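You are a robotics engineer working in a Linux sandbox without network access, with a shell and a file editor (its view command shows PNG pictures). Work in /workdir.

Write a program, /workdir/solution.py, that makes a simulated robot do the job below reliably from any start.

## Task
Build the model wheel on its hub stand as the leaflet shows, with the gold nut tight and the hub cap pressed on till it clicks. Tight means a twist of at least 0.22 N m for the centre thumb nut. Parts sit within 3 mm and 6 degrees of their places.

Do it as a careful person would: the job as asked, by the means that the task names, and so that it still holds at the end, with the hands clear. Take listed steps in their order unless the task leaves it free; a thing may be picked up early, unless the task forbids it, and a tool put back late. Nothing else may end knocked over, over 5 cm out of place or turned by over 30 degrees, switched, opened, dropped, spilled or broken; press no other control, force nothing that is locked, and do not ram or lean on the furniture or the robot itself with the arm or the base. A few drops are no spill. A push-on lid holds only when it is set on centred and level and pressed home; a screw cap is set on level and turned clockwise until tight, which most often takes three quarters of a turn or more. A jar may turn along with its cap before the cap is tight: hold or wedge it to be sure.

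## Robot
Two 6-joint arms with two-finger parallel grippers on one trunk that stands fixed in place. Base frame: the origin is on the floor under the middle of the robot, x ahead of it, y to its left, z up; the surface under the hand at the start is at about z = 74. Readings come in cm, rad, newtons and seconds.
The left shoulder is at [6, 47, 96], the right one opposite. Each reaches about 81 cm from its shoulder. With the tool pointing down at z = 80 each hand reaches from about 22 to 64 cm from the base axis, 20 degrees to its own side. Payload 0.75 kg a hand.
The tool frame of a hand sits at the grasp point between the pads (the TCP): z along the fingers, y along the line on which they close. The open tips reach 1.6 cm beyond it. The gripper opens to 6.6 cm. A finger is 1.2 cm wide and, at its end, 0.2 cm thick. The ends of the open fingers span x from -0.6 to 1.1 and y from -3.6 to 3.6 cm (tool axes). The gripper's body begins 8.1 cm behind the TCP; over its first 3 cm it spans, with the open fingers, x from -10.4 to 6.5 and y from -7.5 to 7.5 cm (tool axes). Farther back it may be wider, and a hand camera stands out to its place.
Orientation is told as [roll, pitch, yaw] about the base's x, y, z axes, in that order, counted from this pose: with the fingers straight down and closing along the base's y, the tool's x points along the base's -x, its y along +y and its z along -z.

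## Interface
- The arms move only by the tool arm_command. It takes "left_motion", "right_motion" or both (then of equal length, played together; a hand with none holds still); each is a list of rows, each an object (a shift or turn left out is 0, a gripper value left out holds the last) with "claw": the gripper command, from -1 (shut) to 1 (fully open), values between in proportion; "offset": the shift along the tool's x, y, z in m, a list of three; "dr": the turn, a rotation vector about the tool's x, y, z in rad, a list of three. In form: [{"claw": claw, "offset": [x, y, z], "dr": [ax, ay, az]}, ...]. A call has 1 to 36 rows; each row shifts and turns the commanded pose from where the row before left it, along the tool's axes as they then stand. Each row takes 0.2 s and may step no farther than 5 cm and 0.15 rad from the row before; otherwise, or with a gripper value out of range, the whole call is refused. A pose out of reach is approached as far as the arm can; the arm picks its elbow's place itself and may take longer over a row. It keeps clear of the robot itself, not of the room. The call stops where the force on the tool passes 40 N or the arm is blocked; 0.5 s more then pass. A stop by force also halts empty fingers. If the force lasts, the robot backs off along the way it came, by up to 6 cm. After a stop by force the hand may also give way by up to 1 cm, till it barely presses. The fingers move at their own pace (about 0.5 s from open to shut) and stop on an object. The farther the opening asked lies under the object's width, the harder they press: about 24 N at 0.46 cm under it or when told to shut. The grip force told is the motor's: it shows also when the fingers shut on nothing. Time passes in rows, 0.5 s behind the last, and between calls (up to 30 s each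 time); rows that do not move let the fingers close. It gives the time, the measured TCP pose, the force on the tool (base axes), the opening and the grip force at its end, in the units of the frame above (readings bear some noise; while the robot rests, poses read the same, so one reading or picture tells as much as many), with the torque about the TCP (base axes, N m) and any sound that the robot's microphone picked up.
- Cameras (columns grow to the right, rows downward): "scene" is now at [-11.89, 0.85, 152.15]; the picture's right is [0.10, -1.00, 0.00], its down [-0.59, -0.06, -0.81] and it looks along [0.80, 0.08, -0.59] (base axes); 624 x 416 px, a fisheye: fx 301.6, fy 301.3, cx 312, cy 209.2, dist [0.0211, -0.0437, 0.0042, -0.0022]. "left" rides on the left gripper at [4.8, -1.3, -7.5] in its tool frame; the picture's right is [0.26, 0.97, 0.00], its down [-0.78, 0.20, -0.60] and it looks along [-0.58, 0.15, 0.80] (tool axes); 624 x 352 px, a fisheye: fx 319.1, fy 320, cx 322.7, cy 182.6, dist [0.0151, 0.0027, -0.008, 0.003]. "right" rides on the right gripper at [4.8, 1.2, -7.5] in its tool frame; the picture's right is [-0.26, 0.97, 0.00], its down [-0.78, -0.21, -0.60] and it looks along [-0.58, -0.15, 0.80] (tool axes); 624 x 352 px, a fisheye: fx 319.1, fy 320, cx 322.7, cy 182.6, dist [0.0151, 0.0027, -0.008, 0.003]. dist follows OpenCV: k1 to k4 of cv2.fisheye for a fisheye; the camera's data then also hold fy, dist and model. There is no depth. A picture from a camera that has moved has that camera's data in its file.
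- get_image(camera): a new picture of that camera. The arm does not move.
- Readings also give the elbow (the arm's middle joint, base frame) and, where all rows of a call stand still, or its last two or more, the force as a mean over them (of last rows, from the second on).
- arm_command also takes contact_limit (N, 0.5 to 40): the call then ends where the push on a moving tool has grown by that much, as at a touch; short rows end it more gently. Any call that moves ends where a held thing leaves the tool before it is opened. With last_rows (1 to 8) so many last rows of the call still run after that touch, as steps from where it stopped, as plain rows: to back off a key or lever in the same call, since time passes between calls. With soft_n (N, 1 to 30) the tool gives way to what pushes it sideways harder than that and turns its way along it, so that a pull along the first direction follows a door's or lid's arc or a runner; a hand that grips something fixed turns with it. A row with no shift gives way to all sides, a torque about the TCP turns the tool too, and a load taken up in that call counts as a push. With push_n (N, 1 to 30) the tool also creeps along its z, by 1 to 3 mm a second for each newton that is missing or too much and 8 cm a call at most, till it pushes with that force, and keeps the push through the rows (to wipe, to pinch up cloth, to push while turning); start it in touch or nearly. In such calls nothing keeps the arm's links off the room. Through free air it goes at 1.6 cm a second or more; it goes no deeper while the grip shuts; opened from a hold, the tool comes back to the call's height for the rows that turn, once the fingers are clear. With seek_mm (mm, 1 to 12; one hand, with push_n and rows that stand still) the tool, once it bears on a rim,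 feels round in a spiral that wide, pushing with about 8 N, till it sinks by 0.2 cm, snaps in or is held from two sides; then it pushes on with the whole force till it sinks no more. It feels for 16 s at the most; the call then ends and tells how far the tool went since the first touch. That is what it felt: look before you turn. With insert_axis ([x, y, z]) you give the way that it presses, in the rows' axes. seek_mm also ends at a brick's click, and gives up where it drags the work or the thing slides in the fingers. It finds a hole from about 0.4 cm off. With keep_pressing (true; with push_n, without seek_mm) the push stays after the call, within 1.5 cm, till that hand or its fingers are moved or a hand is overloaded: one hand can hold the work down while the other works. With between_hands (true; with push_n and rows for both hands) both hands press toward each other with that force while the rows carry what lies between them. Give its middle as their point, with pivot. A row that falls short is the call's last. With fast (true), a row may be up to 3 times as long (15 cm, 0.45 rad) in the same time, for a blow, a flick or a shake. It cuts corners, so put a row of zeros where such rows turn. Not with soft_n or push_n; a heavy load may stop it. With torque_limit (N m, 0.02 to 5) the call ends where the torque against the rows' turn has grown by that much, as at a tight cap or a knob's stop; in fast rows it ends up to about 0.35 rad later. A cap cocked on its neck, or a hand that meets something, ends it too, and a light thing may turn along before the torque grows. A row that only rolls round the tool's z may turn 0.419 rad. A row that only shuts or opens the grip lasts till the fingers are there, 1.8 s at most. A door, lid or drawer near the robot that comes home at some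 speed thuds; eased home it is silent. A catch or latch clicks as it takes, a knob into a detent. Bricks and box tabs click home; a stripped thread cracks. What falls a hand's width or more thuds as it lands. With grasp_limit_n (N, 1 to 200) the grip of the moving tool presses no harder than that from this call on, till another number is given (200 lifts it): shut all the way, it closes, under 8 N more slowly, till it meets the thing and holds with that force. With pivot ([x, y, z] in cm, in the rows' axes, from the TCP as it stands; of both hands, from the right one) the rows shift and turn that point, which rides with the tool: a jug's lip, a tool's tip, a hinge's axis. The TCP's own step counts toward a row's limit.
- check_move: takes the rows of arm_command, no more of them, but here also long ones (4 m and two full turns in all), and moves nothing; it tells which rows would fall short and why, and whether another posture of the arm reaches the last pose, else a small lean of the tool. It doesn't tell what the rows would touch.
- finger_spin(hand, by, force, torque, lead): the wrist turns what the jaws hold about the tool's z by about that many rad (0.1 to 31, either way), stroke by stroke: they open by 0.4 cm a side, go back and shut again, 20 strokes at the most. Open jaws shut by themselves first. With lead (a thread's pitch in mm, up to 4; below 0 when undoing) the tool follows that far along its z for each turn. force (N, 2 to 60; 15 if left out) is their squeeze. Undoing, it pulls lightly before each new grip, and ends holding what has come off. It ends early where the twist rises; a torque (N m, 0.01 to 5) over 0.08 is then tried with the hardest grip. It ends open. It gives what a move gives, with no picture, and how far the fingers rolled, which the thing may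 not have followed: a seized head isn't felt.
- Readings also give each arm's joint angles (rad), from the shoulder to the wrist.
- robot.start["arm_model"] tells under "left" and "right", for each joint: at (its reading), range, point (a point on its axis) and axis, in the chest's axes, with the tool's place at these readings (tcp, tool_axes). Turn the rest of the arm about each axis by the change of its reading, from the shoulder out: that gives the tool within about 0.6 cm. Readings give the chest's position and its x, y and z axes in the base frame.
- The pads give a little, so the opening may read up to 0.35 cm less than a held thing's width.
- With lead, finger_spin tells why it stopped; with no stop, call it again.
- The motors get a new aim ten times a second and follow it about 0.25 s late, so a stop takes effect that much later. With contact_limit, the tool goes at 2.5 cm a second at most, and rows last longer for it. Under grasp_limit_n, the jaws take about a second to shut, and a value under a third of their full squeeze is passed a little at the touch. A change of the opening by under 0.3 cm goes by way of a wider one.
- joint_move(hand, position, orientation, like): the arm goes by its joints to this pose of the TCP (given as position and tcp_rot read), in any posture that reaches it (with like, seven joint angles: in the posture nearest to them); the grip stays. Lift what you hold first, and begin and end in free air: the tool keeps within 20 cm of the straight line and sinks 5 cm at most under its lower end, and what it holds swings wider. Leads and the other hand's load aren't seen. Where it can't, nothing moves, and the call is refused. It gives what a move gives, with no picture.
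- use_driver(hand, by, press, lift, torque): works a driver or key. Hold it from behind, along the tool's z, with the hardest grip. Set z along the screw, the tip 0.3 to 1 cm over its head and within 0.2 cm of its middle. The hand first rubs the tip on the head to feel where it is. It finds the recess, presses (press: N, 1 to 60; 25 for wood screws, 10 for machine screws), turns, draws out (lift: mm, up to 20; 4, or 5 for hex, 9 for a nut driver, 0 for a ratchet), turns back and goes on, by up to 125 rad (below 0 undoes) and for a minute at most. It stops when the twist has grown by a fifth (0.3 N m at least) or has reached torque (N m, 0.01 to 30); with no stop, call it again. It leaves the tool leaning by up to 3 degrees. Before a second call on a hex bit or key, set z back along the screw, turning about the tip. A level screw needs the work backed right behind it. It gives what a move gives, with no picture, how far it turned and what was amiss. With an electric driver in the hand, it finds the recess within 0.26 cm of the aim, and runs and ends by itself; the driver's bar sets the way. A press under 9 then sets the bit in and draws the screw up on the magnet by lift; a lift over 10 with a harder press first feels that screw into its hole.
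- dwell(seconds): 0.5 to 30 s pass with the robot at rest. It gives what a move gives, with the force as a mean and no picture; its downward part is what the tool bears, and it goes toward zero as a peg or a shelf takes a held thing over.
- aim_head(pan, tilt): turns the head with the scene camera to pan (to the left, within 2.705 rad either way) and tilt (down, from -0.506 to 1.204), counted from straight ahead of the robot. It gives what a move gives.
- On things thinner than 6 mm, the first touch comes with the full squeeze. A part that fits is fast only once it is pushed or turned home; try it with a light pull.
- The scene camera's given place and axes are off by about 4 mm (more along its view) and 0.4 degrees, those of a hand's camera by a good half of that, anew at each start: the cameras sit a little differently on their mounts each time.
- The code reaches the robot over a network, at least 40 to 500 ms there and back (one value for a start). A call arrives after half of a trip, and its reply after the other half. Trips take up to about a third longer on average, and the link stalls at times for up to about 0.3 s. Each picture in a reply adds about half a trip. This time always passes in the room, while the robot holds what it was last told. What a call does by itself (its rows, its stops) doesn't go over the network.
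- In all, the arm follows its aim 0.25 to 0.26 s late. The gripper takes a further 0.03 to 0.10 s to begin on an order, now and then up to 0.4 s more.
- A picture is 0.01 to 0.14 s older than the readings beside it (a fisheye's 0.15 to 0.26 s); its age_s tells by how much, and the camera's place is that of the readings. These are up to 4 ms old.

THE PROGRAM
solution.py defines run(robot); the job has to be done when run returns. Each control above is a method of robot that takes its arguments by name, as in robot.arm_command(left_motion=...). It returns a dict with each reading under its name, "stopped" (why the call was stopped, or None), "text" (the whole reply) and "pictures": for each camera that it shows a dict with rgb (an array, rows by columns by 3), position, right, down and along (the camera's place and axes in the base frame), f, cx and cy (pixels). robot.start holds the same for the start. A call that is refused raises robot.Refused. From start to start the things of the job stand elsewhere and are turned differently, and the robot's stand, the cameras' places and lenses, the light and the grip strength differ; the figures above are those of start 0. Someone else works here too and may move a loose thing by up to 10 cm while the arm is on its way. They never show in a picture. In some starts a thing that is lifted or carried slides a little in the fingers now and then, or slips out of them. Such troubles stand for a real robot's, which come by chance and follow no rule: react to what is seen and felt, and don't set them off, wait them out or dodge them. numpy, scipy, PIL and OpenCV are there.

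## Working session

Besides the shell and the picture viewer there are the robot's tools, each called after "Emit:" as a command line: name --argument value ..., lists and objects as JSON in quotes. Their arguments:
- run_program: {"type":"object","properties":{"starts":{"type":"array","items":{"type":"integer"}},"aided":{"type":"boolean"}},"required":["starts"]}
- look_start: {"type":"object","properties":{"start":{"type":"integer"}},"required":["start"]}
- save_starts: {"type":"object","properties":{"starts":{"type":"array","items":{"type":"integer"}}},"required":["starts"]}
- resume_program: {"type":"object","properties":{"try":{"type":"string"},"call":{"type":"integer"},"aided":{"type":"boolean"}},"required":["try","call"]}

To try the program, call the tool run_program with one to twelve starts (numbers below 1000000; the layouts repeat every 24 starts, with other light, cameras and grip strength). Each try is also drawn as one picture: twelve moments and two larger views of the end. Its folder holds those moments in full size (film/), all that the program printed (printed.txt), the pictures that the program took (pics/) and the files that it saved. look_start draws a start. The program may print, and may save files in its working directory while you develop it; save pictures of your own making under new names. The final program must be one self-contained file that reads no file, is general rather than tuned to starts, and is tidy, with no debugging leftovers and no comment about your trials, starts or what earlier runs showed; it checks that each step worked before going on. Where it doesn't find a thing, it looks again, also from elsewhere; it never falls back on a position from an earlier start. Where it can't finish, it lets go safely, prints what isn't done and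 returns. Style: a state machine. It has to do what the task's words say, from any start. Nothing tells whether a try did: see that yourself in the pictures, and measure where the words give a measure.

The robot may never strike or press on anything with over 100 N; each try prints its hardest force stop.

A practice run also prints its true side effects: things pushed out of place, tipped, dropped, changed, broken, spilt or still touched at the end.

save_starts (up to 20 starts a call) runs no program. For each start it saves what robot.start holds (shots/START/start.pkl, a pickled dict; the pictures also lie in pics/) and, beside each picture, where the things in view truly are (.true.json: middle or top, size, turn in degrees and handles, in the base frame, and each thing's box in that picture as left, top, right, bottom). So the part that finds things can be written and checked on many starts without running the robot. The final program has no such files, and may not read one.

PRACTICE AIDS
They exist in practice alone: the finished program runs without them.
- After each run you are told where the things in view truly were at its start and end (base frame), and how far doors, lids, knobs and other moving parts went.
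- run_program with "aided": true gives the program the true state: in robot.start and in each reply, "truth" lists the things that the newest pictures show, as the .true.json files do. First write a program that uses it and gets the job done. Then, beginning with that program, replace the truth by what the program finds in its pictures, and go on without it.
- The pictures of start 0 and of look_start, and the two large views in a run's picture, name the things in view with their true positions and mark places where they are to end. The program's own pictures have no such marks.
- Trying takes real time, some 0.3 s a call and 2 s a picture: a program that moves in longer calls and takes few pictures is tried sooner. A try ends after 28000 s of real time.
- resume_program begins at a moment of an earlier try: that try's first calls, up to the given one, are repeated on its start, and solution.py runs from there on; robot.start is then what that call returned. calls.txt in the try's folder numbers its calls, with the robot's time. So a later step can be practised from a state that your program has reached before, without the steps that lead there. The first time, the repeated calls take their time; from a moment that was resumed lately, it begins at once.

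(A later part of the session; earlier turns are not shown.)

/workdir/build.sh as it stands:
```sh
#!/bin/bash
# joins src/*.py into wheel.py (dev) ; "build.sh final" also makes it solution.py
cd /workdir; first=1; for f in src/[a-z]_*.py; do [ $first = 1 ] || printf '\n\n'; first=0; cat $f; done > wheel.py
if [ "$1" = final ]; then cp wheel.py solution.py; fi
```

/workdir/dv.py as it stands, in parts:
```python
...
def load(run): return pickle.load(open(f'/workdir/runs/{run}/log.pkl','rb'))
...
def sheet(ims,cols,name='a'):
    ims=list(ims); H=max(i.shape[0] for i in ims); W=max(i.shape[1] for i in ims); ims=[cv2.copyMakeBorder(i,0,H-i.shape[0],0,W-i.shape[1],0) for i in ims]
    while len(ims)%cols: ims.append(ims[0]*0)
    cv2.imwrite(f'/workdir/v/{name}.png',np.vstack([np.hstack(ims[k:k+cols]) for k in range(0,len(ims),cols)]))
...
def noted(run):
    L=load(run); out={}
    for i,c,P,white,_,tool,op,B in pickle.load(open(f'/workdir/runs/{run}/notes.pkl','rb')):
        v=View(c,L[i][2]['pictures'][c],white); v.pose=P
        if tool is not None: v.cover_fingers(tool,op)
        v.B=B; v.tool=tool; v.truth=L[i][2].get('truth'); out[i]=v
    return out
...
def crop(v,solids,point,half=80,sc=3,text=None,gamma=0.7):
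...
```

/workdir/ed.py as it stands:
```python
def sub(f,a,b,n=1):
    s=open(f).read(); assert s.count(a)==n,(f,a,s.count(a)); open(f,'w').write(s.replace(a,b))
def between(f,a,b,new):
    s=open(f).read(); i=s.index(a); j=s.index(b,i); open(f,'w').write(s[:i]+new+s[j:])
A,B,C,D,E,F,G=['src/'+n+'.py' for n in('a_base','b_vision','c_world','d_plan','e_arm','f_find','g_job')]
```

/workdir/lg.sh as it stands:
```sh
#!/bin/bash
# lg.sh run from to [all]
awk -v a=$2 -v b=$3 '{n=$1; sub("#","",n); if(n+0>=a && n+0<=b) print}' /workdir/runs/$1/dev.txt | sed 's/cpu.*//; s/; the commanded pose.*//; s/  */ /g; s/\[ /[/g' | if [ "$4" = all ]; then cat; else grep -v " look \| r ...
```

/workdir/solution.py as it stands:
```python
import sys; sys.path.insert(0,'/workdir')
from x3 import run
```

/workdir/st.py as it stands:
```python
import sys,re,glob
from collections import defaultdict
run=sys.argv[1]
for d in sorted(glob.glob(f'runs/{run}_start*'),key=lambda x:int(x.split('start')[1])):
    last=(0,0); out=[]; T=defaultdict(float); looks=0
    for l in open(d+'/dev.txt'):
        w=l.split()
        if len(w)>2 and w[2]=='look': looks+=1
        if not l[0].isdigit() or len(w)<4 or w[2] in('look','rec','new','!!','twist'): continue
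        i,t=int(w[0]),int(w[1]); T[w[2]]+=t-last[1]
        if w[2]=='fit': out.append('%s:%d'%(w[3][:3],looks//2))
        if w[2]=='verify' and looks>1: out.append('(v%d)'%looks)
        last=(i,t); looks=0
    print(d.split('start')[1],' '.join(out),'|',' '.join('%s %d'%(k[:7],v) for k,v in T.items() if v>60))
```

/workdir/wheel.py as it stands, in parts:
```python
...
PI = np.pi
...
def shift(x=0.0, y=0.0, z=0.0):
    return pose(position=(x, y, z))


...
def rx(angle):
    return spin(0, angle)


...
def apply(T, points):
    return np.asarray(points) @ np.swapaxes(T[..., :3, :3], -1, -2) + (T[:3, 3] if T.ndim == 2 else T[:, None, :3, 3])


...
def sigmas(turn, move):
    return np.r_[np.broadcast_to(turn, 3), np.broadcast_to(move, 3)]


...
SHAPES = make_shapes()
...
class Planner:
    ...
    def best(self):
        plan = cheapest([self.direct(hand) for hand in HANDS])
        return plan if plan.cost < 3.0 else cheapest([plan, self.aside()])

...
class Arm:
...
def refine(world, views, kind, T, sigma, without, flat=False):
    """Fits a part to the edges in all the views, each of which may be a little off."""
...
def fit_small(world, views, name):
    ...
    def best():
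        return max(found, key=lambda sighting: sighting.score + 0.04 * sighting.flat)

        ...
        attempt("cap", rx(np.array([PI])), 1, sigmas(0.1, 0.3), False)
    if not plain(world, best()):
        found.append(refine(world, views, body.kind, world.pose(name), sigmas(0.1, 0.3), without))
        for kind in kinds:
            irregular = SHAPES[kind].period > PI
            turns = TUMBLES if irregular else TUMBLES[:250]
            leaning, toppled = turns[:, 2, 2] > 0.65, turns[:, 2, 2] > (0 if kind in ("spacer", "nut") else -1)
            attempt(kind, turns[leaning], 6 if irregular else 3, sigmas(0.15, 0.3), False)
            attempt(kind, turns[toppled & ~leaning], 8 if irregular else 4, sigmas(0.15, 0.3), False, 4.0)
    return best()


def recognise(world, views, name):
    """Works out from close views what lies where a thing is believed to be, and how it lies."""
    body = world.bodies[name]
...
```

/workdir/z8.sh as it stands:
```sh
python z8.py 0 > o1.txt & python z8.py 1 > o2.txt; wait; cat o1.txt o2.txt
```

View /workdir/v/a.png

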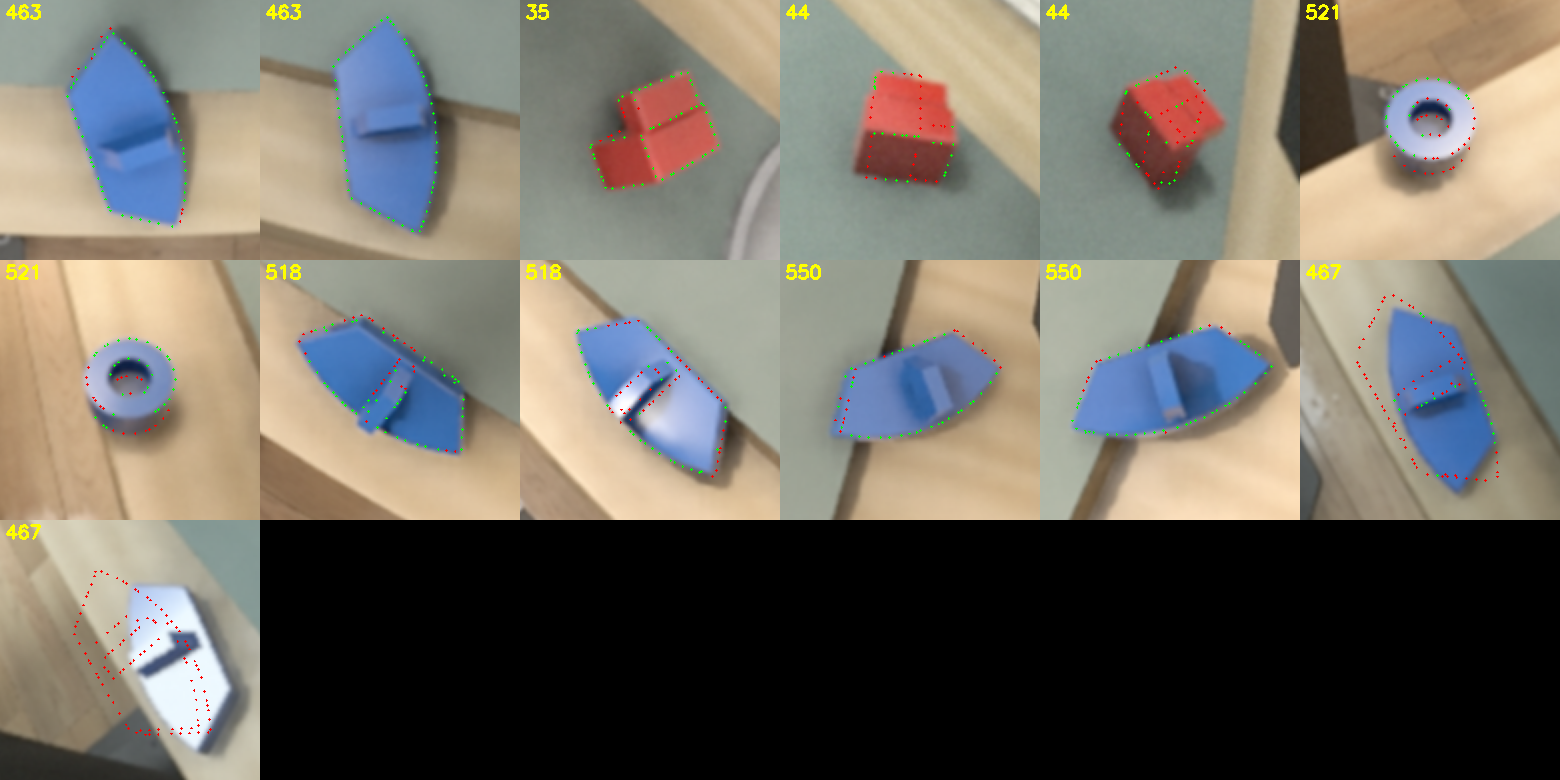

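```bash
cd /workdir; cat > e3.py <<'E'
from ed import *
sub(F,"""sigmas(0.15, 0.3), False, 4.0)
""","""sigmas(0.15, 0.3), False, 4.0)
        _, kind, T, _ = best()
        overturned = T @ shift(z=2 * SHAPES[kind].lumps[0][:, 2].mean()) @ rx(PI)
        for start in [T] if kind in ("spacer", "nut") else [T, overturned]:
            found.append(refine(world, views, kind, start, sigmas(0.1, 0.2), without))
""")
E
python e3.py; ./build.sh; time bash z8.sh | grep -v " nut 2 nut good 0.00"; ./lg.sh 012_start39 30 90 | head -20; ./lg.sh 012_start43 60 260 | grep -v "carry\|release\|verify" | head -50
```

```text
010_start11 463 insert++ 2 insert good 0.95 bad 0.92 (array([ 0.22, -0.12,  0.28]), 17, 16)
010_start8 42 caliper 1 caliper good 0.00 bad 0.70 (array([-0.68, -1.13, -0.05]), 0, 0)
010_start9 388 insert 2 insert good 0.42 bad 0.55 (array([ 0.09, -0.18, -0.87]), 161, 18)
012_start37 518 insert 9 2 insert good 0.72 bad 0.80 (array([ 0.1 ,  0.03, -0.23]), 14, 30)
012_start47 476 insert 12 2 cap good 0.00 bad 0.16 (array([-10.5 , -25.33,   0.66]), 55, 0)
130 two views 73 wrong 6 good pct [0.   0.8  0.95] margin [0.13 0.26 0.5 ] tilt err 0.38 cpu 94
010_start8 35 caliper 1 caliper good 0.00 bad 1.12 (array([-1.51, -4.07, -0.05]), 0, 0)
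010_start8 44 caliper 2 caliper good 0.00 bad 0.42 (array([ 0.02, -0.11, -0.05]), 80, 0)
010_start9 386 insert 2 insert good 0.63 bad 0.62 (array([-0.34, -0.1 ,  0.16]), 19, 18)
112 two views 61 wrong 3 good pct [0.   0.84 0.96] margin [0.18 0.28 0.57] tilt err 0.20 cpu 89
31 66 release disc 
33 68 verify disc 
33 68 accept disc disc [41.68 0.32 78.2 ] seen 0.82 shown 209 tilt 1/0 err [0.18 -0.18 -0. ] | stand [41.68 0.26 79.39] seen 0.59 shown 308 tilt 0/0 err [0.18 -0.24 -0.01
37 77 inspect caliper 5 caliper [61.17 7.48 74.84] seen 0.71 shown 117 tilt 55/56 err [0.17 -0.32 0.04] dyaw -0 
37 77 prepare cap 11 
41 85 inspect cap 11 cap [55.71 1.6 75.98] seen 0.82 shown 70 tilt 0/0 err [0.21 -0.3 -0.02] 
41 85 !! prepare: no way to take the caliper
41 85 prepare caliper 5 
41 85 recover caliper 5 
45 95 inspect caliper 5 caliper [61.24 7.45 74.63] seen 0.81 shown 107 tilt 61/56 err [0.24 -0.35 -0.17] dyaw -1 
45 95 !! prepare: no way to take the caliper
45 95 prepare caliper 5 
45 95 recover caliper 5 
49 106 inspect caliper 5 caliper [61.19 7.52 74.78] seen 0.61 shown 124 tilt 56/56 err [0.19 -0.28 -0.02] dyaw -1 
49 106 !! prepare: no way to take the caliper
49 106 prepare caliper 5 
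49 106 recover caliper 5 
53 116 inspect caliper 5 caliper [61.24 7.49 74.73] seen 0.76 shown 119 tilt 55/56 err [0.24 -0.31 -0.07] dyaw -1 
53 116 !! prepare: no way to take the caliper
53 116 prepare caliper 5 
64 125 fit caliper 5 
69 132 accept caliper 5 caliper [42.36 -7.46 77.54] seen 0.77 shown 118 tilt 0/0 err [-0.24 -0.06 -0.06] dyaw 1 | stand [46.37 -4.59 79.42] seen 0.79 shown 284 tilt 0/0 e
73 139 inspect cap 8 cap [40.31 6.38 75.99] seen 0.91 shown 55 tilt 0/0 err [-0.19 -0.02 -0.01] 
73 139 make_way cap 8 
75 144 inspect rim rim [59.01 -26.21 77.03] seen 0.74 shown 722 tilt 0/0 err [0.01 -0.01 0.03] dyaw -0 
75 144 prepare rim right cost 0.0 final 1 open 2.5 skew 0.00 tilt 7 pitch 8 
80 156 !! pick: the fingers met something over the rim
80 156 pick rim w 2.55 
81 158 recover rim 
83 160 inspect rim rim [58.86 -26.28 77.01] seen 0.82 shown 723 tilt 0/0 err [-0.14 -0.08 0.01] dyaw -0 
83 160 prepare rim right cost 0.0 final 1 open 2.5 skew 0.00 tilt 0 pitch 0 
89 171 pick rim w 0.71 
100 189 fit rim 
105 196 accept rim rim [46.42 -4.64 78.85] seen 0.79 shown 746 tilt 0/0 err [-0.18 -0.04 0.05] dyaw 0 | stand [46.42 -4.61 79.43] seen 0.52 shown 59 tilt 0/0 err [-0.18 -
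105 196 make_way cap 8 
110 208 inspect tyre tyre [41.75 32.82 76.91] seen 0.67 shown 483 tilt 0/0 err [-0.15 0.02 0.01] 
110 208 prepare tyre left cost 0.2 final 1 open 3.8 skew 0.00 tilt 8 pitch 8 
116 220 pick tyre w 2.09 
128 239 fit tyre 
133 246 accept tyre tyre [46.66 -4.56 79.04] seen 0.59 shown 365 tilt 0/0 err [-0.04 0.14 -0.06] | stand [46.5 -4.64 79.43] seen 0.45 shown 32 tilt 0/0 err [-0.2 0.16 0.0
135 250 inspect spacer 12 spacer [60.9 22.79 75.64] seen 0.76 shown 126 tilt 0/0 err [-0.1 0.09 0.04] 
135 250 prepare spacer 12 left cost 0.6 final 1 open 5.4 skew 0.00 tilt 30 pitch 30 
141 262 pick spacer 12 w 3.46 
 #207 the left tool went since the first touch: [0.02, -0.05, -2.79]
 #207 stopped in row 3 (left hand): it sank and bears again, or is held from two sides
208 373 fit spacer 12 
213 380 accept spacer 12 spacer [46.51 -4.7 80.89] seen 0.56 shown 94 tilt 0/0 err [-0.09 0.1 0.09] | stand [46.52 -4.67 79.43] seen 0.41 shown 32 tilt 0/0 err [-0.18 0.1
216 386 search spacer 12 
218 388 new nut [63.66 -6.41 76.53] seen 0.00 shown 0 tilt 44/33 err [-1.04 0.39 1.03] dyaw 2
218 388 search spacer 12 
222 398 inspect nut 13 nut [64.56 -6.75 75.5 ] seen 0.83 shown 115 tilt 33/33 err [-0.14 0.05 0. ] dyaw 5 
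222 398 !! prepare: no way to take the nut
222 398 prepare nut 13 
222 398 recover nut 13 
226 411 inspect nut 13 nut [64.62 -6.66 75.43] seen 0.75 shown 103 tilt 33/33 err [-0.08 0.14 -0.07] dyaw 8 
226 411 !! prepare: no way to take the nut
226 411 prepare nut 13 
226 411 recover nut 13 
230 423 inspect nut 13 nut [64.63 -6.7 75.45] seen 0.79 shown 105 tilt 33/33 err [-0.07 0.1 -0.05] dyaw 8 
230 423 !! prepare: no way to take the nut
230 423 prepare nut 13 
230 423 recover nut 13 
234 435 inspect nut 13 nut [64.59 -6.72 75.5 ] seen 0.86 shown 106 tilt 33/33 err [-0.11 0.08 0. ] dyaw 4 
234 435 !! prepare: no way to take the nut
234 435 prepare nut 13 
234 435 recover nut 13 
238 446 inspect nut 13 nut [64.63 -6.73 75.45] seen 0.80 shown 105 tilt 33/33 err [-0.07 0.07 -0.05] dyaw 5 
238 446 !! prepare: no way to take the nut
238 446 prepare nut 13 
238 446 recover nut 13 
real	1m40.614s
user	3m2.121s
sys	0m1.903s
```

```bash
cd /workdir; python - <<'E'
from dv import *
ims=[]
for run,ids,n in(('012_start39',(35,37,45),'caliper 5'),('012_start43',(220,222,226),'nut 13')):
    V=noted(run)
    for i in ids:
        v=V[i]; k,T,_,_=v.B[n]; ims.append(crop(v,[(SHAPES[k],T)],apply(T,SHAPES[k].middle),130,2,str(i)))
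    print(run,{m:(apply(T,SHAPES[k].middle).round(1).tolist()) for m,(k,T,_,_) in v.B.items()}); print(v.B[n][1])
sheet(ims,3)
E
```

```text
012_start39 {'mat': [43.7, 0.2, 74.6], 'stand': [41.7, 0.2, 79.4], 'tyre': [36.5, 39.1, 76.8], 'rim': [50.2, -20.3, 77.0], 'disc': [41.7, 0.3, 78.2], 'caliper 5': [61.2, 7.5, 74.8], 'nut 6': [28.4, 6.1, 75.8], 'insert 7': [28.9, -20.8, 76.3], 'insert 8': [37.1, -31.9, 76.3], 'insert 9': [28.2, -5.6, 76.3], 'insert 10': [55.5, -33.7, 76.3], 'cap 11': [55.7, 1.6, 76.0], 'insert 12': [36.4, -40.8, 77.4], 'spacer 13': [28.5, 15.0, 75.4]}
[[ 0.03  1.   -0.07 61.28]
 [-0.57  0.08  0.82  6.55]
 [ 0.82  0.01  0.57 74.17]
 [ 0.    0.    0.    1.  ]]
012_start43 {'mat': [48.3, -4.4, 74.6], 'stand': [46.2, -4.7, 79.4], 'tyre': [46.4, -4.6, 79.0], 'rim': [46.2, -4.8, 78.9], 'disc': [46.2, -4.8, 78.2], 'caliper 5': [42.3, -7.7, 77.6], 'insert 6': [45.7, -28.6, 76.4], 'insert 7': [33.2, 12.1, 76.3], 'cap 8': [40.3, 6.4, 76.0], 'insert 9': [41.8, -43.7, 76.5], 'insert 10': [31.2, -41.4, 75.8], 'insert 11': [49.2, -47.4, 75.9], 'spacer 12': [46.2, -4.8, 80.9], 'nut 13': [64.6, -6.8, 75.5]}
[[-0.78  0.3   0.55 64.22]
 [-0.36 -0.93  0.01 -6.77]
 [ 0.52 -0.19  0.83 74.99]
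 [ 0.    0.    0.    1.  ]]
```

View /workdir/v/a.png

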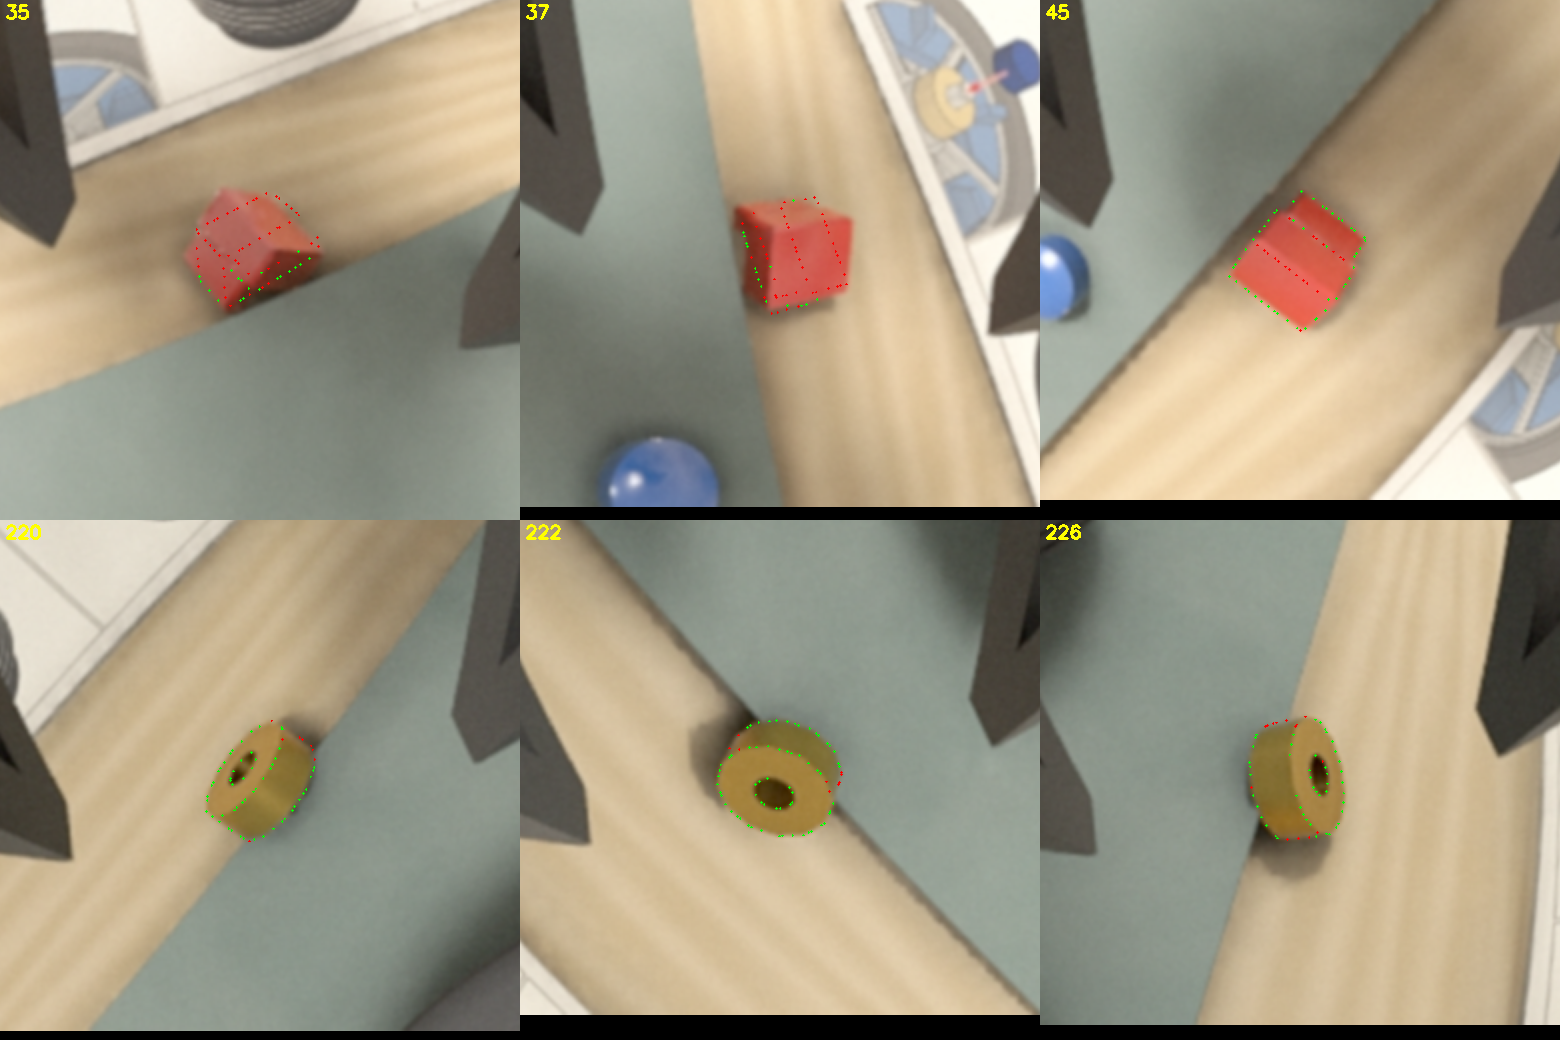

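```bash
cd /workdir; python st.py 012; python y4.py 012 | grep -v inse | awk '$6>1' ; ./lg.sh 012_start43 141 210 all | cut -c1-130; grep -h -B2 "fingers met" runs/012_start{38,43,44}/dev.txt | cut -c1-150
```

```text
36 dis:8 cal:1 rim:1 tyr:1 spa:1 nut:1 ins:1 ins:1 ins:2 ins:1 ins:1 cap:1 | inspect 106 pick 160 fit 264 take_nu 119 turn_nu 231
37 dis:1 cal:1 rim:2 tyr:1 spa:1 nut:1 ins:8 ins:8 ins:1 ins:1 (v2) ins:2 ins:2 | inspect 71 pick 170 fit 352 take_nu 67 turn_nu 201
38 dis:2 cal:1 rim:1 tyr:1 spa:1 nut:1 ins:4 ins:1 ins:1 ins:1 ins:1 cap:2 | inspect 102 pick 185 fit 193 take_nu 75 turn_nu 199
39 dis:1 | inspect 111
40 dis:1 cal:1 rim:2 tyr:1 spa:8 nut:3 ins:1 ins:1 (v2) ins:1 ins:1 ins:1 cap:1 | inspect 92 pick 145 fit 229 take_nu 95 turn_nu 211 tighten 74
41 dis:1 cal:1 rim:1 tyr:1 spa:1 nut:1 ins:1 (v2) ins:1 ins:1 ins:1 ins:1 (v2) cap:1 | inspect 101 pick 155 fit 143 release 66 take_nu 101 turn_nu 237
42 dis:1 cal:1 rim:1 tyr:1 spa:1 nut:8 ins:1 (v2) ins:1 ins:1 ins:1 (v3) ins:0 ins:1 cap:1 | inspect 91 pick 180 fit 220 release 62 take_nu 84 turn_nu 210
43 dis:2 cal:1 rim:1 tyr:1 spa:8 | inspect 158 pick 79 fit 178
44 dis:1 cal:1 rim:1 tyr:1 spa:1 nut:1 ins:2 (v2) ins:2 ins:1 ins:1 (v3) ins:0 ins:1 (v2) cap:1 | inspect 99 pick 207 fit 166 release 62 take_nu 127 turn_nu 250
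45 dis:1 cal:1 rim:3 tyr:2 spa:2 nut:1 ins:4 ins:2 ins:1 ins:1 ins:1 cap:1 | inspect 102 pick 194 carry 62 fit 226 take_nu 131 turn_nu 249
46 dis:1 cal:8 cal:8 cal:5 rim:1 tyr:1 spa:2 nut:6 ins:1 ins:1 ins:1 ins:1 | inspect 93 pick 152 fit 436 take_nu 91 turn_nu 200
47 dis:1 cal:1 (v2) rim:1 tyr:1 spa:1 nut:4 ins:1 ins:1 (v2) ins:1 (v2) ins:1 (v2) ins:1 | inspect 153 pick 209 carry 68 fit 183 take_nu 95 turn_nu 250
36 21 disc l n 8 err [-0.06 -0.01  0.01] tool xy [ 0.04 -0.05] pitch 30 stand tilt 0.2 dyaw -0.0 seen 0.69 0.72
37 71 rim r n 2 err [-0.   -0.06  0.05] tool xy [ 0.04 -0.05] pitch 7 stand tilt 0.1 dyaw -0.1 seen 0.46 0.54
38 19 disc l n 2 err [-0.1   0.01  0.03] tool xy [ 0.08 -0.06] pitch 8 stand tilt 0.1 dyaw -0.4 seen 0.68 0.82
38 517 cap l n 2 err [-0.02 -0.05  0.04] tool xy [-0.03 -0.05] pitch 8 stand tilt 0.1 dyaw -1.4 seen 0.00 0.60
40 65 rim r n 2 err [-0.01 -0.04 -0.02] tool xy [ 0.03 -0.02] pitch 7 stand tilt 0.1 dyaw -0.8 seen 0.24 0.58
40 122 spac l n 8 err [ 0.02 -0.12 -0.09] tool xy [-0.11 -0.03] pitch 15 stand tilt 0.1 dyaw -1.3 seen 0.00 0.68
40 203 nut r n 3 err [ 0.02 -0.15  0.03] tool xy [0.14 0.06] pitch 57 stand tilt 0.1 dyaw -1.4 seen 0.53 0.80
42 175 nut r n 8 err [-0.14 -0.08  0.06] tool xy [0.14 0.08] pitch 30 stand tilt 0.1 dyaw 0.7 seen 0.43 0.75
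43 21 disc l n 2 err [-0.07  0.05 -0.01] tool xy [0.08 0.03] pitch 44 stand tilt 0.1 dyaw 0.2 seen 0.67 0.61
43 143 spac l n 8 err [ 0.06 -0.11 -0.05] tool xy [-0.12 -0.04] pitch 31 stand tilt 0.0 dyaw 0.0 seen 0.32 0.67
45 89 rim r n 3 err [-0.12 -0.02  0.04] tool xy [0.06 0.11] pitch 23 stand tilt 0.1 dyaw 0.8 seen 0.56 0.57
45 130 tyre l n 2 err [-0.2  -0.16  0.12] tool xy [ 0.24 -0.1 ] pitch 6 stand tilt 0.1 dyaw 0.5 seen 0.52 0.61
45 164 spac l n 2 err [-0.05 -0.01  0.03] tool xy [ 0.03 -0.04] pitch 23 stand tilt 0.1 dyaw 0.6 seen 0.34 0.63
46 60 cali r n 8 err [-0.08 -0.03 -0.04] tool xy [0.08 0.03] pitch 7 stand tilt 0.2 dyaw 5.1 seen 0.55 0.73
46 138 cali r n 8 err [ 0.03 -0.03 -0.16] tool xy [-0.01 -0.04] pitch 0 stand tilt 0.2 dyaw 4.8 seen 0.51 0.74
46 214 cali r n 5 err [-0.01  0.05 -0.16] tool xy [-0.02  0.04] pitch 5 stand tilt 0.2 dyaw 5.6 seen 0.59 0.79
46 323 spac r n 2 err [-0.02 -0.04 -0.05] tool xy [ 0.04 -0.01] pitch 7 stand tilt 0.1 dyaw -2.0 seen 0.00 0.61
46 354 nut l n 6 err [ 0.03 -0.07 -0.05] tool xy [-0.06 -0.04] pitch 38 stand tilt 0.2 dyaw -2.0 seen 0.30 0.67
47 148 nut l n 4 err [-0.11  0.11  0.06] tool xy [ 0.15 -0.04] pitch 22 stand tilt 0.1 dyaw -0.2 seen 0.46 0.71
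141 262 pick spacer 12 w 3.46 
143 266 look spacer [46.51 -4.48 85.23] seen 0.65 shown 148 tilt 1/1 err [-0.29 0.12 0.13] off [-0.18 0.01 4.38] 1 w 3.46 wheel 0.
143 266 carry spacer 12 
145 269 look spacer [46.68 -4.59 84.8 ] seen 0.67 shown 147 tilt 0/1 err [-0.22 0.11 0.1 ] off [-0.06 0.19 3.95] 0 w 3.46 wheel 0.
149 275 look spacer [46.71 -4.93 83.55] seen 0.20 shown 141 tilt 1/32 err [-0.09 -0.03 0.05] off [0.28 0.21 2.7 ] 1 w 3.46 wheel 0
152 279 look spacer [46.46 -4.7 84.88] seen 0.07 shown 146 tilt 0/33 err [-0.14 -0. -0.02] off [0.04 -0.04 4.03] 0 w 3.46 wheel 0.
158 288 look spacer [46.68 -4.92 83.48] seen 0.09 shown 141 tilt 1/31 err [-0.12 -0.02 -0.02] off [0.26 0.19 2.63] 1 w 3.46 wheel 
161 293 look spacer [46.64 -4.96 84.97] seen 0.07 shown 146 tilt 0/30 err [-0.16 0.04 -0.03] off [0.3 0.14 4.12] 0 w 3.44 wheel 0.
166 300 look spacer [46.68 -4.92 83.46] seen 0.08 shown 141 tilt 0/31 err [-0.12 -0.02 -0.04] off [0.26 0.19 2.61] 0 w 3.44 wheel 
169 304 look spacer [46.4 -4.57 84.79] seen 0.07 shown 146 tilt 0/31 err [-0.1 0.03 -0.01] off [-0.08 -0.1 3.94] 0 w 3.44 wheel 0.
174 312 look spacer [46.69 -4.87 83.9 ] seen 0.12 shown 146 tilt 1/30 err [-0.11 0.03 -0. ] off [0.22 0.2 3.04] 1 w 3.44 wheel 0.6
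177 316 look spacer [46.67 -4.79 85.24] seen 0.06 shown 146 tilt 0/28 err [-0.13 0.01 -0.06] off [0.13 0.18 4.39] 0 w 3.44 wheel 0
183 325 look spacer [46.64 -4.89 83.44] seen 0.08 shown 141 tilt 0/29 err [-0.16 0.01 -0.06] off [0.22 0.16 2.59] 0 w 3.44 wheel 0
186 330 look spacer [46.34 -4.6 84.77] seen 0.08 shown 146 tilt 0/29 err [-0.16 -0. -0.03] off [-0.07 -0.15 3.91] 0 w 3.44 wheel 0
190 336 look spacer [46.64 -4.81 84.31] seen 0.10 shown 146 tilt 1/28 err [-0.16 -0.01 0.01] off [0.15 0.15 3.46] 1 w 3.44 wheel 0
193 339 look spacer [46.7 -4.63 84.88] seen 0.08 shown 146 tilt 0/28 err [-0.2 0.07 -0.02] off [-0.03 0.21 4.02] 0 w 3.44 wheel 0.
198 347 look spacer [46.65 -4.83 83.93] seen 0.13 shown 146 tilt 1/26 err [-0.15 0.07 0.03] off [0.17 0.16 3.07] 1 w 3.44 wheel 0.
201 351 look spacer [46.36 -4.66 84.48] seen 0.09 shown 146 tilt 0/27 err [-0.14 0.04 -0.02] off [-0.01 -0.13 3.62] 0 w 3.44 wheel
 #207 the left tool went since the first touch: [0.02, -0.05, -2.79]
 #207 stopped in row 3 (left hand): it sank and bears again, or is held from two sides
208 373 look spacer [46.44 -4.74 80.94] seen 0.60 shown 107 tilt 1/1 err [-0.26 0.06 0.04] off [0.07 -0.06 0.08] 1 w 3.44 wheel 0.
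208 373 fit spacer 12 
501 887 prepare cap 10 left cost 0.2 final 1 open 4.3 skew 0.00 tilt 7 pitch 8 cpu 2.1
503 894     look cap [29.03  9.45 76.  ] seen 0.88 shown 91 tilt 0/0 err [-0.37 -0.15  0.  ]
505 898 !! pick: the fingers met something over the cap
--
75 144 prepare rim right cost 0.0 final 1 open 2.5 skew 0.00 tilt 7 pitch 8 cpu 0.4
77 150     look rim [ 58.86 -26.27  77.03] seen 0.71 shown 369 tilt 0/0 err [-0.14 -0.07  0.03] dyaw -0
80 156 !! pick: the fingers met something over the rim
--
144 249 prepare spacer 13 right cost 0.4 final 1 open 5.4 skew 0.00 tilt 8 pitch 8 cpu 0.9
147 258     look spacer [ 38.8  -15.14  75.66] seen 0.73 shown 161 tilt 0/0 err [0.2  0.26 0.06]
150 263 !! pick: the fingers met something over the spacer
```

```bash
cd /workdir; f(){ echo "== $1"; ./lg.sh 012_start$1 $2 $3 all | grep "look\|#" | sed 's/\[[^]]*\] seen/seen/; s/shown [0-9]* //; s/ wheel.*//; s/look //' | cut -c1-105 | head -${4:-10}; }; f 36 21 90 9; f 40 122 190 9; f 42 175 240 9; f 46 354 410 12; f 47 148 190 9; f 45 89 118 7; grep -n "fit insert" runs/012_start{38,45}/dev.txt | head -3; python - <<'E'
from dv import *
for run,ids in(('012_start38',(504,505)),('012_start43',(78,79,80)),('012_start44',(148,149,150))):
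    L=load(run)
    for i in ids:
        n,kw,r=L[i][:3]; h='left' if 'left_motion' in kw else 'right'; rows=kw[h+'_motion']
        print(run,i,len(rows),np.sum([x.get('offset',[0,0,0]) for x in rows],0)*100,r[h+'_position'],r[h+'_force'],r[h+'_width'])
E
```

```text
== 36
21 49 disc seen 0.69 tilt 1/1 err [0.17 0.15 -0.06] off [0.07 -0.22 7.08] 1 w 4.70
23 52 disc seen 0.72 tilt 0/0 err [0.12 0.09 -0.01] off [-0.1 0.1 3.73] 0 w 4.70
27 58 disc seen 0.66 tilt 9/9 err [0.09 0.12 0.04] off [0.18 0.05 2.49] 8 w 4.70
30 62 disc seen 0.65 tilt 0/0 err [0.14 0.19 -0. ] off [0.01 -0.13 3.74] 0 w 4.70
35 70 disc seen 0.14 tilt 0/14 err [0.27 0.03 0.05] off [0.27 0.21 2.29] 0 w 4.70
38 74 disc seen 0.11 tilt 0/16 err [0.17 0.14 0.05] off [0.27 -0.01 3.69] 0 w 4.70
44 83 disc seen 0.09 tilt 1/15 err [0.26 0.05 0.04] off [0.37 0.3 2.38] 1 w 4.70
47 87 disc seen 0.10 tilt 1/16 err [0.29 0.03 0.07] off [0.07 0.19 4.21] 1 w 4.70
52 95 disc seen 0.08 tilt 0/16 err [0.24 0.11 0.03] off [-0.02 0.24 2.77] 0 w 4.70
== 40
122 192 spacer seen 0.68 tilt 0/0 err [0.59 -0.46 -0.1 ] off [0.01 -0.09 4.27] 0 w 3.46
124 193 spacer seen 0.68 tilt 0/0 err [0.63 -0.48 -0.12] off [-0.08 0.15 3.96] 0 w 3.46
130 201 spacer seen 0.09 tilt 1/21 err [0.65 -0.49 -0.16] off [0.36 0.2 2.71] 1 w 3.46
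133 205 spacer seen 0.15 tilt 0/23 err [0.62 -0.56 -0.14] off [-0.18 0.06 4.23] 0 w 3.46
139 213 spacer seen 0.09 tilt 1/22 err [0.68 -0.45 -0.12] off [0.24 0.13 2.35] 1 w 3.46
142 216 spacer seen 0.15 tilt 0/21 err [0.59 -0.5 -0.12] off [0.09 0.04 4.14] 0 w 3.46
147 223 spacer seen 0.10 tilt 0/21 err [0.65 -0.44 -0.17] off [0.24 0.12 2.4 ] 0 w 3.46
150 226 spacer seen 0.13 tilt 1/21 err [0.66 -0.51 -0.13] off [-0.07 0.01 4.03] 1 w 3.46
156 234 spacer seen 0.10 tilt 1/20 err [0.64 -0.51 -0.15] off [0.22 0.11 2.31] 1 w 3.46
== 42
175 306 nut seen 0.79 tilt 1/0 err [0.31 0.52 0.05] dyaw -0 off [0.26 0.22 3.42] 1 w 3.30
177 307 nut seen 0.75 tilt 0/0 err [0.31 0.53 0.15] dyaw -1 off [-0.16 -0.17 3.02] 0 w 3.30
182 314 nut seen 0.76 tilt 0/1 err [0.31 0.51 0.08] dyaw -0 off [-0.25 0.13 2.45] 1 w 3.30
185 317 nut seen 0.78 tilt 0/0 err [0.22 0.47 0.07] dyaw 1 off [-0.12 0.13 3.14] 0 w 3.30
190 324 nut seen 0.78 tilt 1/1 err [0.23 0.5 0.08] dyaw -0 off [-0.16 0.26 2.45] 1 w 3.30
193 327 nut seen 0.78 tilt 0/0 err [0.28 0.45 0.07] dyaw 1 off [0.19 0.09 3.34] 0 w 3.30
197 332 nut seen 0.79 tilt 1/1 err [0.31 0.49 0.1 ] dyaw 0 off [-0.16 0.23 2.47] 1 w 3.30
200 336 nut seen 0.78 tilt 0/0 err [0.24 0.48 0.12] dyaw 1 off [-0.05 0.15 2.98] 0 w 3.30
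205 342 nut seen 0.75 tilt 1/1 err [0.24 0.47 0.09] dyaw 1 off [-0.45 0.17 2.46] 1 w 3.30
== 46
354 603 nut seen 0.69 tilt 1/1 err [-0.62 0.29 -0.02] dyaw -2 off [-0.21 -0.26 3.31] 1 w 3.30
356 606 nut seen 0.67 tilt 0/0 err [-0.63 0.32 -0.02] dyaw -2 off [0.05 0.14 3.01] 0 w 3.30
361 613 nut seen 0.66 tilt 0/0 err [-0.62 0.34 0.03] dyaw -1 off [0.03 0.26 2.36] 0 w 3.30
364 617 nut seen 0.70 tilt 0/0 err [-0.64 0.28 0.07] dyaw -1 off [0.1 0.04 3.1 ] 0 w 3.30
369 624 nut seen 0.65 tilt 0/0 err [-0.59 0.25 0.03] dyaw -1 off [0.11 0.19 2.36] 0 w 3.30
372 628 nut seen 0.70 tilt 0/0 err [-0.56 0.28 0.04] dyaw -0 off [0.19 0.12 3.07] 0 w 3.30
377 635 nut seen 0.65 tilt 1/1 err [-0.59 0.29 0.03] dyaw 0 off [-0.01 0.53 1.86] 1 w 3.30
380 640 nut seen 0.65 tilt 1/1 err [-0.59 0.37 0. ] dyaw -0 off [0.03 -0.51 3.03] 0 w 3.30
385 647 nut seen 0.63 tilt 1/1 err [-0.58 0.29 0.02] dyaw -1 off [0.09 0.21 2.35] 1 w 3.30
388 651 nut seen 0.66 tilt 0/0 err [-0.61 0.33 0.01] dyaw -1 off [0.26 0.17 3.23] 0 w 3.30
392 657 nut seen 0.62 tilt 0/0 err [-0.56 0.32 0.03] dyaw -1 off [0.25 0.22 2.35] 0 w 3.30
395 661 nut seen 0.65 tilt 0/0 err [-0.55 0.28 0.03] dyaw -0 off [0.01 -0.08 3.05] 0 w 3.30
== 47
148 272 nut seen 0.71 tilt 0/0 err [0.03 -0.02 0.12] dyaw -1 off [-0.22 -0.23 3.57] 0 w 3.29
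150 274 nut seen 0.71 tilt 0/0 err [0.1 -0.05 0.1 ] dyaw 0 off [0.01 0.04 3.05] 0 w 3.29
155 282 nut seen 0.75 tilt 1/2 err [0.03 -0.05 0.09] dyaw -0 off [0.23 0.05 2.43] 1 w 3.29
158 286 nut seen 0.73 tilt 1/2 err [0.06 -0.01 0.08] dyaw -1 off [-0.12 -0.11 3.02] 1 w 3.29
163 293 nut seen 0.74 tilt 0/1 err [0.03 0.02 0.12] dyaw -0 off [0.26 0.16 2.46] 0 w 3.29
166 297 nut seen 0.74 tilt 0/1 err [0.06 0.05 0.13] dyaw -1 off [0.03 -0.11 3.07] 0 w 3.29
170 303 nut seen 0.75 tilt 1/1 err [0.01 -0.02 0.13] dyaw -1 off [0.41 0.26 2.47] 1 w 3.29
173 308 nut seen 0.72 tilt 0/1 err [0.09 -0.02 0.13] dyaw -0 off [-0.2 0.03 3.17] 0 w 3.29
180 318 nut seen 0.62 tilt 0/0 err [0.06 -0.02 0.12] dyaw 0 off [-0.1 -0.1 1.16] 0 w 3.29
== 45
89 144 rim seen 0.55 tilt 0/0 err [-0.24 0.79 0.13] dyaw 1 off [0.08 -0.2 7.35] 0 w 0.72
91 146 rim seen 0.57 tilt 0/0 err [-0.25 0.75 0.1 ] dyaw 1 off [-0.18 0.09 2.62] 0 w 0.72
95 151 rim seen 0.56 tilt 1/1 err [-0.27 0.75 0.05] dyaw 1 off [-0.07 -0.01 0.97] 1 w 0.72
98 155 rim seen 0.54 tilt 1/1 err [-0.21 0.76 0.05] dyaw -0 off [-0.11 0.1 2.48] 1 w 0.72
104 163 rim seen 0.57 tilt 2/2 err [-0.27 0.73 0.07] dyaw 1 off [-0.01 0.01 0.99] 2 w 0.72
107 166 rim seen 0.54 tilt 2/3 err [-0.21 0.8 0.05] dyaw 1 off [0.13 0.14 2.28] 2 w 0.72
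114 175 rim seen 0.59 tilt 1/2 err [-0.25 0.73 0.02] dyaw 0 off [0.06 -0.01 0.14] 1 w 0.72
runs/012_start38/dev.txt:191:372 671 fit insert 8  cpu 4.0
runs/012_start38/dev.txt:203:393 704 fit insert 9  cpu 0.5
runs/012_start38/dev.txt:235:426 764 fit insert 11  cpu 0.6
012_start38 504 5 [-0.17  0.05  1.96] [29.19, 9.64, 78.71] [-2.7, 4.8, 2.4] 4.29
012_start38 505 6 [-0.24  0.11  1.38] [29.6, 9.06, 77.52] [-1.7, 1.3, 1.9] 4.29
012_start43 78 5 [ 0.88 -0.24  2.52] [61.47, -32.74, 79.88] [-0.6, -0.2, 1.7] 2.55
012_start43 79 6 [-0.51  0.34  1.23] [61.72, -32.28, 78.37] [-9.4, -3.6, 2.8] 2.55
012_start43 80 4 [-0.4  -0.24 -1.52] [61.95, -32.3, 78.62] [4.2, 1.7, -3.3] 2.55
012_start44 148 5 [-0.25  0.84  2.08] [38.57, -15.64, 78.37] [-3.7, -5.6, 2.1] 5.41
012_start44 149 6 [-0.25 -0.25  1.29] [38.93, -15.23, 77.18] [-4.8, -3.8, 2.7] 5.41
012_start44 150 4 [-0.2  -0.04 -1.06] [39.05, -15.09, 77.31] [6.2, 5.8, -5.0] 5.41
```

```bash
cd /workdir; ./lg.sh 012_start38 517 545 all | cut -c1-190; python - <<'E'
from dv import *
L=load('012_start38')
for i in range(528,539):
    n,kw,r=L[i][:3]
    if n!='arm_command': continue
    h='left' if 'left_motion' in kw else 'right'; rows=kw[h+'_motion']
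    print(i,len(rows),np.sum([x.get('offset',[0,0,0]) for x in rows],0)*100,[round(x['claw'],2) for x in rows if 'claw' in x],{k:v for k,v in kw.items() if 'motion' not in k and k!='insert_axis'},r[h+'_position'],r[h+'_force'],r[h+'_width'],r[h+'_finger_force'])
E
```

```text
517 919 look cap [41.09 0.37 85.55] seen 0.60 shown 78 tilt 0/0 err [-0.41 -0.23 0.05] off [0.16 0.04 2.07] 0 w 2.39 wheel 0.67/1114
517 919 carry cap 10 
519 922 look cap [41.02 0.46 85.15] seen 0.60 shown 78 tilt 0/0 err [-0.38 -0.24 0.05] off [0.07 -0.03 1.67] 0 w 2.39 wheel 0.67/1137
524 928 look cap [41.14 0.4 84.27] seen 0.64 shown 78 tilt 5/5 err [-0.36 -0.2 0.17] off [0.12 0.07 0.79] 5 w 2.39 wheel 0.66/1116
527 932 look cap [40.93 0.77 85.02] seen 0.64 shown 72 tilt 0/0 err [-0.37 -0.13 0.02] off [-0.2 -0.12 1.54] 0 w 2.39 wheel 0.65/1105
531 937 look cap [41.02 0.51 83.72] seen 0.55 shown 75 tilt 0/0 err [-0.38 -0.19 0.12] off [0.07 -0.02 0.24] 0 w 2.39 wheel 0.62/1115
531 937 fit cap 10 
 #533 heard: snap
533 943 press cap 10 
536 947 !! release: the left arm stopped: stopped in row 6 (left hand): the held thing left the tool
 #536 stopped in row 6 (left hand): the held thing left the tool
536 947 release cap 10 
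537 948 recover cap 10 
537 948 prepare cap 10 
537 948 accept cap 10 cap [41.04 0.54 83.57] seen 0.55 shown 75 tilt 0/0 err [-0.36 -0.16 -0.03] | stand [41.03 0.58 79.43] seen 0.00 shown 0 tilt 0/0 err [-0.37 -0.12 0.
539 950 look cap [41.04 0.53 83.56] seen 0.72 shown 62 tilt 0/0 err [-0.36 -0.17 0.06] off [0.05 -0. 0.08] 0 w 6.58 wheel 0.74/1564
539 950 review cap 10 
540 954 !! The wheel is built; the nut was tightened with 0.34 N m and the cap clicked.
540 954 finish cap 10 
528 4 [ 0.16 -0.04  1.57] [] {} [41.56, 0.45, 86.26] [-5.3, 7.6, 1.0] 2.39 22.6
529 5 [0.58 0.14 1.19] [] {} [41.46, 0.44, 85.29] [-1.1, 1.9, 1.9] 2.39 23.0
530 5 [0.18 0.01 0.72] [] {} [41.56, 0.35, 84.99] [-1.0, 0.9, 6.4] 2.39 23.0
532 8 [0 0 0] [] {'push_n': 9} [41.6, 0.33, 84.97] [-2.8, 3.6, 12.2] 2.39 22.8
533 8 [0 0 0] [] {'push_n': 13} [41.6, 0.38, 84.86] [-2.4, 3.9, 15.3] 2.39 23.0
534 2 [0. 0. 0.] [] {} [41.6, 0.37, 84.86] [-3.1, 5.0, 14.6] 2.39 23.7
535 1 [0 0 0] [-0.03] {} [41.57, 0.39, 84.13] [-0.5, -0.2, 3.8] 3.38 4.2
536 6 [ 0.01 -0.21 -3.45] [] {} [40.94, 1.06, 85.54] [-4.8, 7.5, 0.1] 3.46 0.7
537 6 [-0.25 -0.2  -4.22] [] {} [40.39, 1.69, 88.09] [1.1, -2.0, -4.0] 3.2 0.1
538 5 [ 2.68 -2.04 -7.3 ] [1.0] {} [36.44, 3.19, 95.03] [2.8, -3.0, -4.4] 6.58 0.1
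```

```bash
cd /workdir; python - <<'E'
from dv import *
for s in (36,38,40,41,42,43,44,45):
    L=load(f'012_start{s}'); idx=[i for i,x in enumerate(L) if i and 'push_n' in x[1] and not(i+1<len(L) and 'push_n' in L[i+1][1])]
    for i0 in idx:
        kw=L[i0][1]; h='left' if 'left_motion' in kw else 'right'; out='%d %d push %s seek %s:'%(s,i0,kw['push_n'],kw.get('seek_mm')); p0=np.array(L[i0][2][h+'_position']); k=0
        for i in range(i0,i0+6):
            n,kw,r=L[i][:3]
            if n!='arm_command': continue
            rows=kw[h+'_motion']; k+=1
            if k<5: out+=' | cmd %.1f%s d%s Fz %.0f'%(np.sum([x.get('offset',[0,0,0]) for x in rows],0)[2]*100,'o' if any('claw' in x for x in rows) else '',(np.array(r[h+'_position'])-p0).round(1),r[h+'_force'][2])
        print(out)
E
```

```text
36 90 push 8 seek 3: | cmd 0.0 d[0. 0. 0.] Fz 2 | cmd 0.0 d[0. 0. 0.] Fz 2 | cmd 0.0o d[-0.  0.  0.] Fz 0 | cmd -4.1 d[-1.7  1.7  2.2] Fz -4
36 589 push 9 seek None: | cmd 0.0 d[0. 0. 0.] Fz 10 | cmd 0.0 d[0. 0. 0.] Fz 10 | cmd 0.0o d[-0.1 -0.1 -0.5] Fz 3 | cmd -4.1 d[-0.5 -0.6  1.3] Fz -5
38 533 push 13 seek None: | cmd 0.0 d[0. 0. 0.] Fz 15 | cmd 0.0 d[ 0. -0.  0.] Fz 15 | cmd 0.0o d[-0.   0.  -0.7] Fz 4 | cmd -3.5 d[-0.7  0.7  0.7] Fz 0
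40 185 push 8 seek 3: | cmd 0.0 d[0. 0. 0.] Fz 3 | cmd 0.0 d[-0.  0.  0.] Fz 0 | cmd 0.0o d[0. 0. 0.] Fz 0 | cmd -4.0 d[-0.9  2.   2.6] Fz -3
40 628 push 9 seek None: | cmd 0.0 d[0. 0. 0.] Fz 13 | cmd 0.0 d[ 0. -0.  0.] Fz 11 | cmd 0.0o d[-0.1  0.1 -0.7] Fz 4 | cmd -3.5 d[-0.6  1.8 -0.2] Fz 2
41 490 push 9 seek None: | cmd 0.0 d[0. 0. 0.] Fz 10 | cmd 0.0 d[0. 0. 0.] Fz 10 | cmd 0.0o d[-0.  0.  0.] Fz -1 | cmd -4.6 d[-0.5 -0.4  2.1] Fz -3
42 235 push 8 seek 3: | cmd 0.0 d[0. 0. 0.] Fz 2 | cmd 0.0 d[-0. -0.  0.] Fz -0 | cmd 0.0o d[ 0. -0.  0.] Fz -0 | cmd -4.0 d[-1.  -1.7  2.6] Fz -3
42 548 push 9 seek None: | cmd 0.0 d[0. 0. 0.] Fz 10 | cmd 0.0 d[0. 0. 0.] Fz 11 | cmd 0.0o d[-0.  0.  0.] Fz -1 | cmd -4.5 d[-0.5  0.6  1.7] Fz -4
43 207 push 8 seek 3: | cmd 0.0 d[0. 0. 0.] Fz 1 | cmd 0.0 d[-0.  0.  0.] Fz -0 | cmd 0.0o d[ 0. -0. -0.] Fz 1 | cmd -4.1 d[-1.4  1.3  2.5] Fz -3
44 618 push 9 seek None: | cmd 0.0 d[0. 0. 0.] Fz 10 | cmd 0.0 d[0. 0. 0.] Fz 11 | cmd 0.0o d[-0.  0.  0.] Fz -1 | cmd -4.1 d[-0.8 -0.8  1.6] Fz -2
45 661 push 13 seek None: | cmd 0.0 d[0. 0. 0.] Fz 14 | cmd 0.0 d[ 0.  0. -0.] Fz 13 | cmd 0.0o d[-0.1 -0.  -1.1] Fz 4 | cmd -3.3 d[-1.6 -1.4 -0.4] Fz 0
```

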